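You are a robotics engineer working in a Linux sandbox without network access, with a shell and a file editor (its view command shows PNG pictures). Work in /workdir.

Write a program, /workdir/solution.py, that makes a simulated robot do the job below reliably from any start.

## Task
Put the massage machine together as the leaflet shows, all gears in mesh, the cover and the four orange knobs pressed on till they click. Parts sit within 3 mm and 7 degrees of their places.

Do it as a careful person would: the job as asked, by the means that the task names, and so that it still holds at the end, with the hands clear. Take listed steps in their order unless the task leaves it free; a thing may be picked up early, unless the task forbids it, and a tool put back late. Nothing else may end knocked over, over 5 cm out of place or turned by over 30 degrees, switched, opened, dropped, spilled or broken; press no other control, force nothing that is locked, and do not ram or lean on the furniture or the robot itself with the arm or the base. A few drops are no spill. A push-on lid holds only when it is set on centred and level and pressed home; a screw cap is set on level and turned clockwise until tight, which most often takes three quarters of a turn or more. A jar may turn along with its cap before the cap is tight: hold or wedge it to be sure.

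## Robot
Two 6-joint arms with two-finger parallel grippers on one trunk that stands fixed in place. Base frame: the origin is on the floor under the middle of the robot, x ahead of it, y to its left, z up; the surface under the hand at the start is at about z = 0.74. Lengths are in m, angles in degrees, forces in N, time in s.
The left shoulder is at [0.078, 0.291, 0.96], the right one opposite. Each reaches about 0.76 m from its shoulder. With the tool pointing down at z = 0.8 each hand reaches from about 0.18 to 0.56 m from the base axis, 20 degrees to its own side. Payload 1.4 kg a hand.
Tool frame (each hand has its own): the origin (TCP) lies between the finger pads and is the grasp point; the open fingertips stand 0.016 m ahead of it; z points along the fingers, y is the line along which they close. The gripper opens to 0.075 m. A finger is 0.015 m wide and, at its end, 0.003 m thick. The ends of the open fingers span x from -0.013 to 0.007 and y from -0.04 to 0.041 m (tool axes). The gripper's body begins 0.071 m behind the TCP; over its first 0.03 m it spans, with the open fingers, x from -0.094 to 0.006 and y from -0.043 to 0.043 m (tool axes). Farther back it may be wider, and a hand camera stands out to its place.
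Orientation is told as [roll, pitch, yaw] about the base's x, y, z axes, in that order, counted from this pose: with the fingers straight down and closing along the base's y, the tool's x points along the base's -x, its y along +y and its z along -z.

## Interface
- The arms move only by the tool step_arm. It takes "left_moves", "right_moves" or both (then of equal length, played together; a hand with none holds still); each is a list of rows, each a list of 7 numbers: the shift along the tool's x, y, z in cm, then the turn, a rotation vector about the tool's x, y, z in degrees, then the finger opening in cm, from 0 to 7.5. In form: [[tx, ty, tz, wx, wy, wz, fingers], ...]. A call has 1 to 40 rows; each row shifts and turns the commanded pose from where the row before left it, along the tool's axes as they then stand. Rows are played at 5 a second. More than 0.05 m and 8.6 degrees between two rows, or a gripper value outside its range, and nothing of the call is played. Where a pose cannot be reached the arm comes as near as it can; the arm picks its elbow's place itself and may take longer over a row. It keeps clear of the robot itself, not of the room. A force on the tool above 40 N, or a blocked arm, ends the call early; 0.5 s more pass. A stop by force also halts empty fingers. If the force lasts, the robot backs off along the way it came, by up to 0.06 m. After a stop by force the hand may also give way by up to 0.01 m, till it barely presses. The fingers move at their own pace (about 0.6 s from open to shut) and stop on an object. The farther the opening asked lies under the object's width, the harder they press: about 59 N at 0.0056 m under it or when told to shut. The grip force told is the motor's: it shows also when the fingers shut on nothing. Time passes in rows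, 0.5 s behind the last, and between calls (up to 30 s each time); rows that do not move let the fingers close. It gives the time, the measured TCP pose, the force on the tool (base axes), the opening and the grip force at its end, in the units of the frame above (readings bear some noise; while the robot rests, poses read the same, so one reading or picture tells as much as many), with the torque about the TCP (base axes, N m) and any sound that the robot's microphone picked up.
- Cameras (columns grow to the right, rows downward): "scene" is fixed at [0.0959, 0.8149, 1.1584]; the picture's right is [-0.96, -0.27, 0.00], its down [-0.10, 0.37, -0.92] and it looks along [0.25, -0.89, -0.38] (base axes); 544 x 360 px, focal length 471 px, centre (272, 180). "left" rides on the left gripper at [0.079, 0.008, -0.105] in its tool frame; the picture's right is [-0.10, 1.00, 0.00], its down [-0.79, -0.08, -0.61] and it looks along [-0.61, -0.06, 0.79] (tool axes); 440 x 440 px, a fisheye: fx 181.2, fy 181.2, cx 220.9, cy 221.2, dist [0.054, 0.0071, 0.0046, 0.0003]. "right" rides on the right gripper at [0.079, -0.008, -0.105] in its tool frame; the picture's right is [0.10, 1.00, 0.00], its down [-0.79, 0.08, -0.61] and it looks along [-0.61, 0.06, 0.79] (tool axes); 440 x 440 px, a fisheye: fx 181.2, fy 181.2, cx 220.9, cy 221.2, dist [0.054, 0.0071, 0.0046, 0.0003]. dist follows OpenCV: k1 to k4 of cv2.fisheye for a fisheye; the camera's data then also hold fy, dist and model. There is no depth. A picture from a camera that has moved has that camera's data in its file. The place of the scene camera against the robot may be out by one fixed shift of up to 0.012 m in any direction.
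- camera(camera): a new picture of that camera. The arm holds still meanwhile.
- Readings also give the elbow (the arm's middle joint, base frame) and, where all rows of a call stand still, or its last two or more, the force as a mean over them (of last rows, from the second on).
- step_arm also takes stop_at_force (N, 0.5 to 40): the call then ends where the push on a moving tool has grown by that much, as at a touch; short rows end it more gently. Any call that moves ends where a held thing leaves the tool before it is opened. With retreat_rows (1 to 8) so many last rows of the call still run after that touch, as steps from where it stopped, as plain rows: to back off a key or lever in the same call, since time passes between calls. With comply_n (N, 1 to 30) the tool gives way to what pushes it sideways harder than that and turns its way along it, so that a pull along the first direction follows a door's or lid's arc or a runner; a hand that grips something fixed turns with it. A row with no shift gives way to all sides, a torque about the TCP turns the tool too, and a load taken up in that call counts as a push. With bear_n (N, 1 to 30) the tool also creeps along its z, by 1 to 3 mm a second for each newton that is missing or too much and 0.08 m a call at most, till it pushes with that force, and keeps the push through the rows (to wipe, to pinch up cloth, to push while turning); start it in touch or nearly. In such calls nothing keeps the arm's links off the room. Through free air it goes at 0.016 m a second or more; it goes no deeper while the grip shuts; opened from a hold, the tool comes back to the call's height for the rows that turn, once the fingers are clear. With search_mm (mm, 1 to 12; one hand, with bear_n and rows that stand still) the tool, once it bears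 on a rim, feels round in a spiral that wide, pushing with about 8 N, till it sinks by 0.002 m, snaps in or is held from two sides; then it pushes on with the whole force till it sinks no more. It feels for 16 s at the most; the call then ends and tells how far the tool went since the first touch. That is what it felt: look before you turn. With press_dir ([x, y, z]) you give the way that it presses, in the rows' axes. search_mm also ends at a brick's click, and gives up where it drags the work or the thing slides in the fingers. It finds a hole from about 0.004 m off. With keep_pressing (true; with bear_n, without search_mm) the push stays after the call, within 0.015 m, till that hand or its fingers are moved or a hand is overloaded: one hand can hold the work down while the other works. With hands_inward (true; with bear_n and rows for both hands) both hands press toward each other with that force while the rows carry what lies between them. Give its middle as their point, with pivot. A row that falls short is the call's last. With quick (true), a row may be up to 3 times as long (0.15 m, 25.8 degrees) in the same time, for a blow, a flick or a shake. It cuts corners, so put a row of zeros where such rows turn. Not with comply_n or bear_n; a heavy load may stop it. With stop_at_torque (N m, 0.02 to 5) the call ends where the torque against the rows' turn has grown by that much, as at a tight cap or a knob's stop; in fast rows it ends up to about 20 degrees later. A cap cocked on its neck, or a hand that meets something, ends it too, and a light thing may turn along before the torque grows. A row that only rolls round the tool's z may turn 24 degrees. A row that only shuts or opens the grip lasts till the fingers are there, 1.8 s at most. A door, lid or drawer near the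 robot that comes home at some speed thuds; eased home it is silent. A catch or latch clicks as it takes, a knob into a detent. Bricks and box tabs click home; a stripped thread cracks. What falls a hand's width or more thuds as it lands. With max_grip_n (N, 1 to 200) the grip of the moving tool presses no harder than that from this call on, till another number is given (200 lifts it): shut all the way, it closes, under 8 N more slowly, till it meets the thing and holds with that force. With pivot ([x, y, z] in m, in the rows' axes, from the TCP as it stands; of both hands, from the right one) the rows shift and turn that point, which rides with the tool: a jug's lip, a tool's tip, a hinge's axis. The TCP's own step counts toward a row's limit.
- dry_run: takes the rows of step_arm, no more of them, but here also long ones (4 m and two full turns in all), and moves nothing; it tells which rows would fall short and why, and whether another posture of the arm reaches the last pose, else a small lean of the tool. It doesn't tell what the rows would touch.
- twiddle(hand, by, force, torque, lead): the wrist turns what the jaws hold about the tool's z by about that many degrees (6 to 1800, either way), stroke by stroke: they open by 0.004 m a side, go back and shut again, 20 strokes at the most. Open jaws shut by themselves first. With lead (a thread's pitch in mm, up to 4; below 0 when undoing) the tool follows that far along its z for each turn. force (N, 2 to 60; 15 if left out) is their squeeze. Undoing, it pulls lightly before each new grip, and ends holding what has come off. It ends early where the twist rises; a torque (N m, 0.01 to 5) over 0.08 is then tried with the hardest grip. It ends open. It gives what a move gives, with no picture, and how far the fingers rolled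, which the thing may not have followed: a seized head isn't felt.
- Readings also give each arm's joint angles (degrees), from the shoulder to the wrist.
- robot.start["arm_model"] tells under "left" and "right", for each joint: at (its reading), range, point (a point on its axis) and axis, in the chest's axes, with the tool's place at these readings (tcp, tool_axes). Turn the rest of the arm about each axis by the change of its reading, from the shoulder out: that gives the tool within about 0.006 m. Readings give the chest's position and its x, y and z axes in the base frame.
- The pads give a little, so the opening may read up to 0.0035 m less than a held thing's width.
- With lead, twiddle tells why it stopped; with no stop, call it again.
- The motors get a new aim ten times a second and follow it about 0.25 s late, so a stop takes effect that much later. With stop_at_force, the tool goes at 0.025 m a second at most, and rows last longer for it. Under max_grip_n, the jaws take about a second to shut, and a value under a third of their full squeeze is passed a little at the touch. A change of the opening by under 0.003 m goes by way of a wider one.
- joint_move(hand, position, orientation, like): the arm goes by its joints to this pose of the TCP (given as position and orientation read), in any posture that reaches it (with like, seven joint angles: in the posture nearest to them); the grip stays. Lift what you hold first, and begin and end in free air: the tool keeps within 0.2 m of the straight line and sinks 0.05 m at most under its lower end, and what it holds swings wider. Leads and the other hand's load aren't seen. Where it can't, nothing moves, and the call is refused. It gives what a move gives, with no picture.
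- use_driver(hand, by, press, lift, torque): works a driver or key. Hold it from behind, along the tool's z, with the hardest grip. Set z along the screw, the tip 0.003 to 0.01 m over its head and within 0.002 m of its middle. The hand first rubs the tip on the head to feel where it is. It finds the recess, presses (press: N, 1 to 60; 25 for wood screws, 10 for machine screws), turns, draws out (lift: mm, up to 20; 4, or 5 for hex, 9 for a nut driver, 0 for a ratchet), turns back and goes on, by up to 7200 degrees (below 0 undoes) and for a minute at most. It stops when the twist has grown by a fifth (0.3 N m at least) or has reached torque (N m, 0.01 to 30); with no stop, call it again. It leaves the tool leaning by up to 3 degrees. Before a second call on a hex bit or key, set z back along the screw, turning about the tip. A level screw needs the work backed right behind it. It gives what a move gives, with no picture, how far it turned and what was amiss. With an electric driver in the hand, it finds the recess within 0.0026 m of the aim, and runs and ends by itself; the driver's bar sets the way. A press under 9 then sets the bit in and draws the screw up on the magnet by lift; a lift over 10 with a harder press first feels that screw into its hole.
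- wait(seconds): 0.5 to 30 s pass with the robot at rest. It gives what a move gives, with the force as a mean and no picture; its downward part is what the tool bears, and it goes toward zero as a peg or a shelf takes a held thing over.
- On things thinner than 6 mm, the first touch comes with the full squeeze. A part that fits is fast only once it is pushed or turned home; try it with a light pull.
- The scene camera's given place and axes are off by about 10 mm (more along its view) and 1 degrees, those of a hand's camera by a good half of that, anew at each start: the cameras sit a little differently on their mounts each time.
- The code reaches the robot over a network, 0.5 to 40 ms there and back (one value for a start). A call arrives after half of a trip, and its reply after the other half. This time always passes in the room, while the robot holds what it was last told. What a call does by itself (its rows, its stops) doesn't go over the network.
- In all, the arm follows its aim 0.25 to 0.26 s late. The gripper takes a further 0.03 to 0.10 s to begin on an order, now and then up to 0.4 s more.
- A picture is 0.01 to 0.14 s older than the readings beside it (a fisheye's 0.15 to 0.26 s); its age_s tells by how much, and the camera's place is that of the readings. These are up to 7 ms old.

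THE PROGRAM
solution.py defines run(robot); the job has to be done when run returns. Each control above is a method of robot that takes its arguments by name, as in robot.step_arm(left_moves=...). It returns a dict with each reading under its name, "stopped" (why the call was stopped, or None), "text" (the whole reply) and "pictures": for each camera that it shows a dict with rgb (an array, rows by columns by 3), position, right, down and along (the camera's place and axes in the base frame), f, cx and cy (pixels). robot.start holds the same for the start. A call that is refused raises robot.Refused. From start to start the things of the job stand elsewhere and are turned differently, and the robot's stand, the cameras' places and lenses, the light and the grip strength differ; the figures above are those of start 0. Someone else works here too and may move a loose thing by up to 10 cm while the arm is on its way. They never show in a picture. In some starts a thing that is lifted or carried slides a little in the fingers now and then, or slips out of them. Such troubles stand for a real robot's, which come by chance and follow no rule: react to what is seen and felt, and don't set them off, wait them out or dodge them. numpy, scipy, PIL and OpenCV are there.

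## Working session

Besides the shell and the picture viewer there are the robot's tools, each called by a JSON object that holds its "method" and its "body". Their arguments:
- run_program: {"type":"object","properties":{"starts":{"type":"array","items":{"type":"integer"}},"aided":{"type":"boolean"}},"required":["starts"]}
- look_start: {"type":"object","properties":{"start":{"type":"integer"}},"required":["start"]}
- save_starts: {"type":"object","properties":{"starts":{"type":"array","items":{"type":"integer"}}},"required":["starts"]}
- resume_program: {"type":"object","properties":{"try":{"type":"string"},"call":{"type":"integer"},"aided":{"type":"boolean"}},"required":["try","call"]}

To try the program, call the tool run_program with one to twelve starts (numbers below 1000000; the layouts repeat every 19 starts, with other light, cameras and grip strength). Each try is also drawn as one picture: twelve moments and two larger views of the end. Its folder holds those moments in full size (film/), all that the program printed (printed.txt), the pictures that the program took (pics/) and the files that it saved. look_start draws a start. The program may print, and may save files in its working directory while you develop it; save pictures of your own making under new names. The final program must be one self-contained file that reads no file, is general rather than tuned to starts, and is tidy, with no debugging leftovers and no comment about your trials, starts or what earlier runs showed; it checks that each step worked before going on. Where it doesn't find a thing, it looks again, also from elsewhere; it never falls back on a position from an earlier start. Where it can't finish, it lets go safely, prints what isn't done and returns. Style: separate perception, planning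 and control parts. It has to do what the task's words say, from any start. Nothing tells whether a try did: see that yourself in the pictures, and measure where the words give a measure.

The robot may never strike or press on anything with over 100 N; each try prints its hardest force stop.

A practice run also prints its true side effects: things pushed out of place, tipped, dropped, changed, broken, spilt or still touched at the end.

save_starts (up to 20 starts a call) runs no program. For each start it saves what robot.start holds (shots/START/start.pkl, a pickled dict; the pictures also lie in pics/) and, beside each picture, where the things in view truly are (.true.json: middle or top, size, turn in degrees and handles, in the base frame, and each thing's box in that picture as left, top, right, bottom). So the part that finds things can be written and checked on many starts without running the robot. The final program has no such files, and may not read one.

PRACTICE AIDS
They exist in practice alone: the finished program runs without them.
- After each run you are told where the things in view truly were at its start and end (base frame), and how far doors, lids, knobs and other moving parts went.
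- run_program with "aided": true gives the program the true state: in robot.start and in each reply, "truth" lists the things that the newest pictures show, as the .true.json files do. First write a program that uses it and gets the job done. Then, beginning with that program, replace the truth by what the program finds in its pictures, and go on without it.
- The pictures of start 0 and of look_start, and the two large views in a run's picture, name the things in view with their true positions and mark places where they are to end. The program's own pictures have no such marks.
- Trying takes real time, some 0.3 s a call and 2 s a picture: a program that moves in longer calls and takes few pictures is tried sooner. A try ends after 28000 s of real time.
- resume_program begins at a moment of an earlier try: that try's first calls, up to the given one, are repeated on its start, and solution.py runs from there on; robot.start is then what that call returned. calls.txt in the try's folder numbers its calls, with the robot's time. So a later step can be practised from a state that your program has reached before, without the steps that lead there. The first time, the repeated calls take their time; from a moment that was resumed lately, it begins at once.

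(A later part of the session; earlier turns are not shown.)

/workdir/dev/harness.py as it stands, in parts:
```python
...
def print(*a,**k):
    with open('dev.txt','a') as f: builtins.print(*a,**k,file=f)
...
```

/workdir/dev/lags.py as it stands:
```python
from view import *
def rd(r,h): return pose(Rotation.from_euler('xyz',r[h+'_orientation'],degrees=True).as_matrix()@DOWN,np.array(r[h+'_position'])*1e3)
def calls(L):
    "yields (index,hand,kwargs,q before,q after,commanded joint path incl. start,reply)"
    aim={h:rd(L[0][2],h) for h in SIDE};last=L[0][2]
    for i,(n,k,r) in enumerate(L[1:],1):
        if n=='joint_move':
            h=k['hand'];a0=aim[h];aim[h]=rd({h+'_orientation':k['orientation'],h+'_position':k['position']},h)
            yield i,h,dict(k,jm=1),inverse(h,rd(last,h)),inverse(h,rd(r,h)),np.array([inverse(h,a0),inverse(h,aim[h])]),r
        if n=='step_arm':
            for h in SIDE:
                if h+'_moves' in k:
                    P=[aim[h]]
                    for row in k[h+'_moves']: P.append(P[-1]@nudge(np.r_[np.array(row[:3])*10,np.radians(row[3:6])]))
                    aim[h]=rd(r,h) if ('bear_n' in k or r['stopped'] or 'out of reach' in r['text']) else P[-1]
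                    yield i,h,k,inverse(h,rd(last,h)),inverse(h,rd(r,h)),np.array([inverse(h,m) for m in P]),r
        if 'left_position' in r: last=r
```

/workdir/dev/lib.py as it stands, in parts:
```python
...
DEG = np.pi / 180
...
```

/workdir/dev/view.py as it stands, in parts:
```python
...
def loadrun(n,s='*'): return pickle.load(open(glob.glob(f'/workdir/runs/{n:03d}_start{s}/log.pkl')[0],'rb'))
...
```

```bash
cd /workdir; for s in 3 13 8 5; do echo == $s; grep RESULT runs/016_start$s/dev.txt | sed 's/  */ /g; s/RESULT //; s/aim \[[^]]*\]//' | sort -s -k1,1; grep -h "JM lag" runs/016_start$s/dev.txt; done; tail -3 runs/016_start5/dev.txt | cut -c1-300
```

```text
== 3
A  pre [-1.6 -0.1 11.9] touch [-2.3 0.6 10.2] true [-0.5 -1.3 10.7 0. 1. ] end [ 0.5 -1.3 1.7 1. 1. ] n 0
A  pre [ 1.4 1.6 12.7] touch [0.6 1.3 8.4] true [ 0.5 -0.3 8.7 1. 1. ] end [ 1.5 -0.3 2.7 1. 3. ] n 0
A  pre [ 0.1 -2. 12.9] touch [ 0.7 -2.4 11.3] true [ 1.4 -3.3 11.7 1. 1. ] end [ 0.4 -3.3 12.7 0. 4. ] n 0
B  pre [-1.2 -0.5 15.4] touch [-1.6 0.2 10.4] true [-0.5 -1.3 10.7 1. 1. ] end [ 0.5 -1.3 0.7 1. 2. ] n 1
B  pre [-0.7 -1.6 14.3] touch [-1.2 -1. 11.3] true [-0.6 -3.3 11.7 1. 1. ] end [ 0.5 -1.3 0.7 1. 2. ] n 2
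B  pre [ 2. 0.9 12.1] touch [0.4 1.4 5.7] true [0.5 0.7 6.7 1. 1. ] end [0.5 0.7 6.7 1. 1. ] n 0
C  pre [ 0.5 0.6 10.4] touch [-0.2 1.4 0.4] true [ 0.5 -1.3 0.7 1. 1. ] end [ 0.5 -1.3 0.7 1. 1. ] n 0
C  pre [-0.4 -1.8 11.2] touch [-0.6 -1.8 11.2] true [ 0.4 -3.3 11.7 1. 1. ] end [ -3. -14.2 12.7 2. 3. ] n 4
C  pre [-0.8 -0.2 12.2] touch [-1. 0. 9.9] true [-0.5 -0.3 10.7 0. 2. ] end [ 0.5 -0.3 1.7 1. 2. ] n 1
D  pre [ 3.7 -1.9 18. ] touch [ 2.5 -0.6 10.5] true [ 2.5 -0.4 10.7 1. 6. ] end [ 0.5 -1.3 1.7 1. 2. ] n 0
D  pre [-2.9 -1.6 12.7] touch [-4.9 0.1 10.2] true [-3.5 0.8 10.7 0. 7. ] end [ 0.5 -0.3 1.7 1. 2. ] n 0
D  pre [ 2.2 -3.2 16.4] touch [ 1.4 -2.5 11.1] true [ 0.5 -0.3 11.7 1. 8. ] end [-0.5 0.7 1.7 1. 0. ] n 0
E  pre [ 1.7 -0.4 17.5] touch [-0.3 1.7 5.2] true [ 0.5 -1.3 5.7 1. 2. ] end [ 0.5 -1.3 5.7 1. 2. ] n 0
E  pre [ 1.9 -1.3 18.9] touch [0.2 0.6 4. ] true [ 0.5 -0.3 4.7 1. 2. ] end [ 0.5 -0.3 4.7 1. 2. ] n 0
E  pre [ 1.9 -0.4 16.7] touch [0.6 0.7 4.7] true [0.5 0.7 5.7 1. 0. ] end [0.5 0.7 5.7 1. 0. ] n 0
  JM lag [-0.3  4.3  4.8 -6.  -0.3  0.4] [-0.7  0.7 20.2]
  JM lag [-1.3  5.1  3.6 -4.6  1.8  1.2] [ 0.1  0.  20.1]
  JM lag [ 0.   4.1 -0.4 -6.3  0.3  0.3] [ 3.1 -1.8 18.1]
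== 13
A  pre [-1.7 -0.7 12.4] touch [-1.4 -1. 11.5] true [-1. -1.2 10.7 1. 1. ] end [-0. 0.8 1.7 0. 3. ] n 0
A  pre [-0.1 -1.5 11.8] touch [ 0.4 -2.3 11.7] true [-0. -2.2 11.7 0. 2. ] end [-0. 0.8 0.7 0. 2. ] n 0
A  pre [ 1.7 0. 14.8] touch [0.5 0.9 0.8] true [1. 0.8 1.7 0. 1. ] end [1. 0.8 1.7 0. 1. ] n 0
B  pre [ 1.3 -0.2 15.6] touch [0.7 0.6 1. ] true [-0. -0.2 0.7 1. 1. ] end [-0. -0.2 0.7 1. 1. ] n 0
B  pre [ 0.7 0.9 11.3] touch [0.6 1.3 0.7] true [1. 0.8 0.7 0. 1. ] end [1. 0.8 0.7 0. 1. ] n 0
B  pre [-0.9 -0.9 15. ] touch [-0.8 -0.7 10. ] true [-0. -1.2 10.7 0. 0. ] end [-0. -0.2 0.7 0. 0. ] n 1
C  pre [ 2.4 -0.1 11.4] touch [ 2.9 -0.8 11.1] true [ 3. -0.2 11.7 0. 1. ] end [-0. -0.2 0.7 0. 0. ] n 2
C  pre [ 0.1 2.3 12.3] touch [0.3 1.1 8.4] true [-0. 0.8 8.7 0. 1. ] end [-0. -0.2 0.7 0. 2. ] n 1
C  pre [-1.6 0.8 11.3] touch [-1.1 0.4 10.5] true [-1. -0.2 10.7 0. 0. ] end [-0. -0.2 0.7 0. 0. ] n 1
D  pre [ 3.4 -0.9 13.9] touch [ 3. -0.5 11.4] true [ 2. 1.8 10.7 1. 7. ] end [-0. 0.8 0.7 0. 0. ] n 0
D  pre [ 0.6 -2.4 17.7] touch [ 0.1 -1.1 4.4] true [-1. 1.8 4.7 0. 8. ] end [-0. 0.8 0.7 0. 0. ] n 0
D  pre [ 1.6 -3.3 16.5] touch [ 0.6 -2.6 11.5] true [-1. -0.2 11.7 1. 7. ] end [-0. 0.8 0.7 0. 0. ] n 0
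E  pre [-2.2 -0.5 18.3] touch [-3.3 0.7 11.6] true [-3. 0.8 11.7 0. 1. ] end [-13. 0.8 10.7 0. 4. ] n 4
E  pre [-0.7 1.1 17.8] touch [-0.1 0.6 3.9] true [-0. 0.8 3.7 0. 0. ] end [-0. 0.8 3.7 0. 0. ] n 0
E  pre [-1.4 -0.2 17.4] touch [-1.2 -0.2 10.2] true [-1. -0.2 10.7 0. 0. ] end [-0. -0.2 0.7 0. 0. ] n 1
  JM lag [-0.5  5.4  3.6 -4.5 -0.8  2.4] [-3.9  1.  20.4]
  JM lag [ 0.6  4.4  5.2 -5.5 -1.2 -1.3] [-2.8  3.2 20.4]
  JM lag [ 0.4  7.2  1.6 -1.6  0.3 -1.4] [-3.   2.6 20.6]
== 8
A  pre [-3.1 0.6 16.6] touch [-2.3 0.2 6.4] true [-0. -0.2 0.7 1. 1. ] end [-0. -0.2 0.7 1. 1. ] n 0
A  pre [ 2.2 1.1 16.4] touch [ 2.2 0.8 16.1] true [ 3. 1.8 11.7 0. 1. ] end [ 3. 1.8 12.7 1. 3. ] n 0
A  pre [ 1. -0.7 16.3] touch [ 0.3 -0. 5.8] true [-0. -0.2 0.7 0. 1. ] end [-0. -0.2 0.7 0. 1. ] n 0
B  pre [-1.9 -0.4 15.1] touch [-1.7 -0.5 5.9] true [-0. -0.2 0.7 0. 1. ] end [-0. -0.2 0.7 0. 1. ] n 0
B  pre [-0.5 0.5 15.2] touch [-0.5 0.6 6. ] true [-0. 0.8 0.7 0. 1. ] end [-0. 0.8 0.7 0. 1. ] n 0
B  pre [ 0.2 0.9 12.2] touch [0.2 0.7 5.8] true [-0. -0.2 0.7 0. 1. ] end [-0. -0.2 0.7 0. 1. ] n 0
C  pre [-1.8 -0.3 13.5] touch [-1.8 -0.3 5.6] true [-1. -0.2 0.7 0. 1. ] end [-1. -0.2 0.7 0. 1. ] n 0
C  pre [-0.3 -1. 13.3] touch [-0.4 -1.2 5.7] true [-0. -0.2 0.7 0. 1. ] end [-0. -0.2 0.7 0. 1. ] n 0
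C  pre [-0.6 1.1 12.7] touch [-0.3 0.8 5.9] true [-0. 0.8 0.7 0. 1. ] end [-0. 0.8 0.7 0. 1. ] n 0
D  pre [-3.9 -2.6 16.6] touch [-3.6 -2.7 16.3] true [-2. -0.2 11.7 0. 8. ] end [-0. -0.2 0.7 0. 1. ] n 0
D  pre [-3.6 -4.2 17.2] touch [-3.7 -4.5 17.3] true [-2. -3.2 11.7 0. 9. ] end [-0. -0.2 0.7 0. 1. ] n 0
D  pre [ 1.2 -2.2 17.3] touch [ 0.9 -2.2 16.4] true [ 1. -0.2 11.7 -1. 9. ] end [-0. 0.8 0.7 0. 1. ] n 0
E  pre [ 1.4 -1.7 17.1] touch [-0.8 -0.2 6.3] true [-0. 0.8 0.7 0. 1. ] end [-0. 0.8 0.7 0. 1. ] n 0
E  pre [-0.8 1.1 17.3] touch [-0.8 1. 15.1] true [-0. 0.8 9.7 0. 1. ] end [-0. 0.8 0.7 0. 1. ] n 1
E  pre [-1.7 1.8 18.9] touch [-0.8 1. 15.2] true [-0. 0.8 10.7 0. 1. ] end [-0. 0.8 0.7 0. 1. ] n 1
  JM lag [ 1.8  4.5  3.9 -8.1 -1.2 -2.2] [ 0.5 -0.6 19. ]
  JM lag [ 0.1  3.6  5.  -9.7 -0.5 -0.9] [-1.2  1.8 18.8]
  JM lag [ 0.1  6.2  1.3 -5.8  0.3  0.3] [-1.7  1.8 18.9]
== 5
A  pre [-0.5 1.3 12.1] touch [-1.6 1.6 10.6] true [-0.7 0.8 10.7 -1. 1. ] end [-0.7 0.8 0.7 0. 1. ] n 0
B  pre [-2.2 -0.4 15.4] touch [-5. 1.6 10.7] true [-4.7 1.8 11.7 0. 0. ] end [-25.8 -1.8 11.7 -1. 2. ] n 4
    raise Trouble(f"the {self.hand} hand was stopped: {reply['stopped'] or 'out of reach'}")
<run_path>.Trouble: the right hand was stopped: out of reach
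```

```bash
cd /workdir; grep -v trim runs/016_start8/dev.txt | head -24 | cut -c1-200 | sed 's/  */ /g'; export OMP_NUM_THREADS=1; cat > tmp/t5.py <<'E'
import sys;sys.path.insert(0,'dev')
from lags import *
L,N=loadrun(16,13)
n=0
for i,h,k,q0,q1,P,r in calls(L):
    if 38<=i<=75: print(i,h[0],'JM' if 'jm' in k else 'B ' if 'bear_n' in k else '%2d'%(len(P)-1),'dq',(q1-q0)/DEG,'lag',(P[-1]-q1)/DEG,r['time'])
E
python tmp/t5.py | sed 's/  */ /g'
```

```text
stock [('bat', 506, -259), ('mot', 480, -24), ('idl', 454, 203), ('idl', 507, -329), ('dri', 472, -181), ('dri', 467, 107), ('cov', 349, -377), ('dis', 346, 119), ('dis', 236, 132), ('kno', 249, 236),
 #30 loose True [ 505.1 -259.2] 109 true-est [-1.1 1.2 0. 1. 0. ]
#30 t48 PICK battery right lean 10 heading 20 width 52 cost 0.9 
 #32 loose True [ 505.5 -259.7] 110 true-est [-1.7 0.8 0. 0.7 0. ]
 #35 gripped True w51.4 [ 1.6 0.7 32.6]
 #38 look est [-2.6 0.1 52.6 0.4 0.1 0.1] true [-1. -0.2 46.7 1. 2. ] F [-3.6 -3. 0.4] w51.1
 #38 held(not seen) est [-2.6 0.1 52.6 0.4 0.1 0.1] true [-1. -0.2 46.7 1. 2. ] F [-3.6 -3. 0.4] w51.1
TRIAL 0 A [-1.7 -1.3]
 #44 t64.1 step_arm {'bear_n': 3} {}
 #45 bear est [-2.3 0.2 6.4 -0.2 -0.2 0.2] true F [-0.3 -0.1 -0.9] w51.1
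 #46 look est [-0.7 -0.3 5.6 -0.2 -0.1 0.3] true [-0. -0.2 0.7 1. 1. ] F [-0.3 -0.1 -0.9] w51.1
 #47 look est [-0.7 -0.2 5.6 -0.1 -0.1 0.3] true [-0. -0.2 0.7 1. 1. ] F [-0.3 -0.1 -0.9] w51.1
 #47 held(not seen) est [-0.7 -0.2 5.6 -0.1 -0.1 0.3] true [-0. -0.2 0.7 1. 1. ] F [-0.3 -0.1 -0.9] w51.1
RESULT A aim [-1.7 -1.3] pre [-3.1 0.6 16.6] touch [-2.3 0.2 6.4] true [-0. -0.2 0.7 1. 1. ] end [-0. -0.2 0.7 1. 1. ] n 0
TRIAL 1 B [-1.5 -0.6]
 #52 t71.4 step_arm {'bear_n': 3} {}
 #53 bear est [-1.7 -0.5 5.9 -0.1 -0.2 -0.1] true F [1.7 1.4 0.3] w51.1
 #54 look est [-0.9 -0.7 5.6 -0. -0.1 0. ] true [-0. -0.2 0.7 0. 1. ] F [1.7 1.4 0.3] w51.1
 #55 look est [-0.9 -0.7 5.6 -0. -0.1 0. ] true [-0. -0.2 0.7 0. 1. ] F [1.7 1.4 0.3] w51.1
 #55 held(not seen) est [-0.9 -0.7 5.6 -0. -0.1 0. ] true [-0. -0.2 0.7 0. 1. ] F [1.7 1.4 0.3] w51.1
RESULT B aim [-1.5 -0.6] pre [-1.9 -0.4 15.1] touch [-1.7 -0.5 5.9] true [-0. -0.2 0.7 0. 1. ] end [-0. -0.2 0.7 0. 1. ] n 0
TRIAL 2 C [-2.2 0.1]
 #62 t80.9 step_arm {'bear_n': 3} {}
 #63 bear est [-1.8 -0.3 5.6 0. 0.1 -0. ] true F [1.3 0.3 0.4] w51.1
39 r 5 dq [ 0.17 -2.34 -2.06 4.38 -0.1 -0.07] lag [-0.13 -1.17 -1.02 0.91 0.05 -0. ] 58.6
40 r 15 dq [ 48.39 -16.32 21.75 -6.22 1.22 -49.08] lag [ 0.22 0.7 -0.19 0.29 0.06 -0.66] 62.2
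42 r 4 dq [ 0.09 3.47 0.37 -1.35 0.85 -0.48] lag [-0.06 0.65 0.14 -0.42 0.84 -0.29] 63.6
43 r 2 dq [ 0.05 1.14 1.02 -3.29 0.31 -0.17] lag [-0.12 0.75 -0.11 -0.01 0.88 -0.09] 64.5
44 r 3 dq [ 0.03 0.42 -0.02 0.74 0.11 0.19] lag [-0.16 0.33 -0.09 -0.1 0.76 0.18] 65.7
45 r 3 dq [-0.15 0.04 -0.07 -0.63 -0.48 -0.26] lag [-0.01 0.3 -0.02 0.03 0.08 -0. ] 66.8
46 r 3 dq [ 0.02 -0.08 0.13 -0.12 -0.07 -0.12] lag [-0.03 0.38 -0.15 0.37 0.15 0.12] 68.0
47 r B dq [-0.01 0.15 0.05 -0.19 -0. 0.01] lag [-0.02 0.23 -0.2 0.56 0.15 0.11] 69.7
48 r JM dq [ 0.08 -0.07 -0.04 0.25 -0. 0.03] lag [-0.08 0.07 0.04 -0.25 0. -0.03] 70.4
50 r B dq [-1.17 2.62 -1.51 0.02 1.58 0.79] lag [ 1.1 -2.55 1.55 -0.26 -1.58 -0.82] 89.4
51 r JM dq [-0.02 -0.16 0.04 0.27 0.28 0.02] lag [ 0.02 0.16 -0.04 -0.27 -0.28 -0.02] 90.2
52 r B dq [ 0.06 0.1 -0. -0.24 0. 0.04] lag [-0.04 0.06 -0.04 -0.04 -0.28 -0.06] 92.3
53 r JM dq [ 0.01 -0.07 -0.07 0.29 -0. -0. ] lag [-0.01 0.07 0.07 -0.29 0. 0. ] 93.1
55 r 4 dq [ 0.79 -3.23 0.48 1.55 -1.37 -0.41] lag [ 0.2 -1.64 0.75 0.22 -0.68 -0.54] 94.5
56 r 4 dq [-0.01 -3.32 -1.22 2.61 -0.45 -0.3 ] lag [ 0.14 -0.95 -0.69 0.8 -0.27 -0.15] 95.8
57 r 4 dq [-0.08 1.86 1.88 -2.19 0.11 0.09] lag [-0.04 0.76 0.04 -0.06 0.47 0.24] 97.2
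58 r 2 dq [-0.05 1.52 0.63 -1.87 0.13 0.06] lag [-0.03 0.61 0.45 -0.48 0.57 0.25] 98.1
59 r B dq [ 0.11 1.56 0.9 -2.88 0.01 -0.02] lag [-0.14 -0.95 -0.45 2.4 0.56 0.27] 99.8
60 r JM dq [-0. -0.04 -0.05 0.17 -0.07 0. ] lag [ 0. 0.04 0.05 -0.17 0.07 -0. ] 100.6
63 r 4 dq [ 0.38 -2.89 0.56 1.87 -0.98 -0.68] lag [ 0.14 -1.16 0.05 0.85 -0.52 -0.18] 102.0
64 r 4 dq [-0.13 -1.95 -2.37 4.33 0.14 0.03] lag [ 0.05 -1.45 -0.58 0.61 0.38 -0.05] 103.4
65 r 4 dq [-0.12 0.76 2.11 -3.36 -0.06 0.22] lag [-0.23 0.8 0.08 -0.14 0.54 0.46] 104.7
66 r 2 dq [-0.05 1.94 0.26 -1.77 0.28 0.05] lag [-0.16 0.44 0.33 -0.28 0.44 0. ] 105.7
67 r 3 dq [ 0.03 0.1 0.09 -0.06 -0.99 -0.03] lag [-0.19 0.34 0.25 -0.22 0.45 0.03] 106.8
68 r 3 dq [-0.05 -0.04 0.27 -0.3 0.35 -0.85] lag [-0.14 0.38 -0.02 0.08 0.09 0.01] 107.9
69 r 3 dq [ 0.06 -0.01 0.01 -0.06 -0.07 0.04] lag [-0.21 0.39 -0.03 -0.01 0.19 -0.03] 109.0
70 r B dq [-0.01 0.03 0.04 -0.08 -0. -0.09] lag [-0.2 0.36 -0.08 0.06 0.19 0.06] 110.8
71 r JM dq [-0.01 -0.04 -0.09 0.2 0.07 0.11] lag [ 0.01 0.04 0.09 -0.2 -0.07 -0.11] 111.5
73 r 16 dq [ 0.13 0.1 -0.03 0. 0.07 -0.03] lag [-0.15 1.42 0.78 -1.16 -0.11 0.02] 115.3
74 r JM dq [ 0.03 -0.05 -0.02 0.14 0.07 0.07] lag [-0.03 0.05 0.02 -0.14 -0.07 -0.07] 116.1
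75 r 16 dq [ 0.05 0.78 0.81 -2.16 0.14 -0.15] lag [-0.05 0.72 -0.01 0.96 -0.14 0.15] 119.8
```

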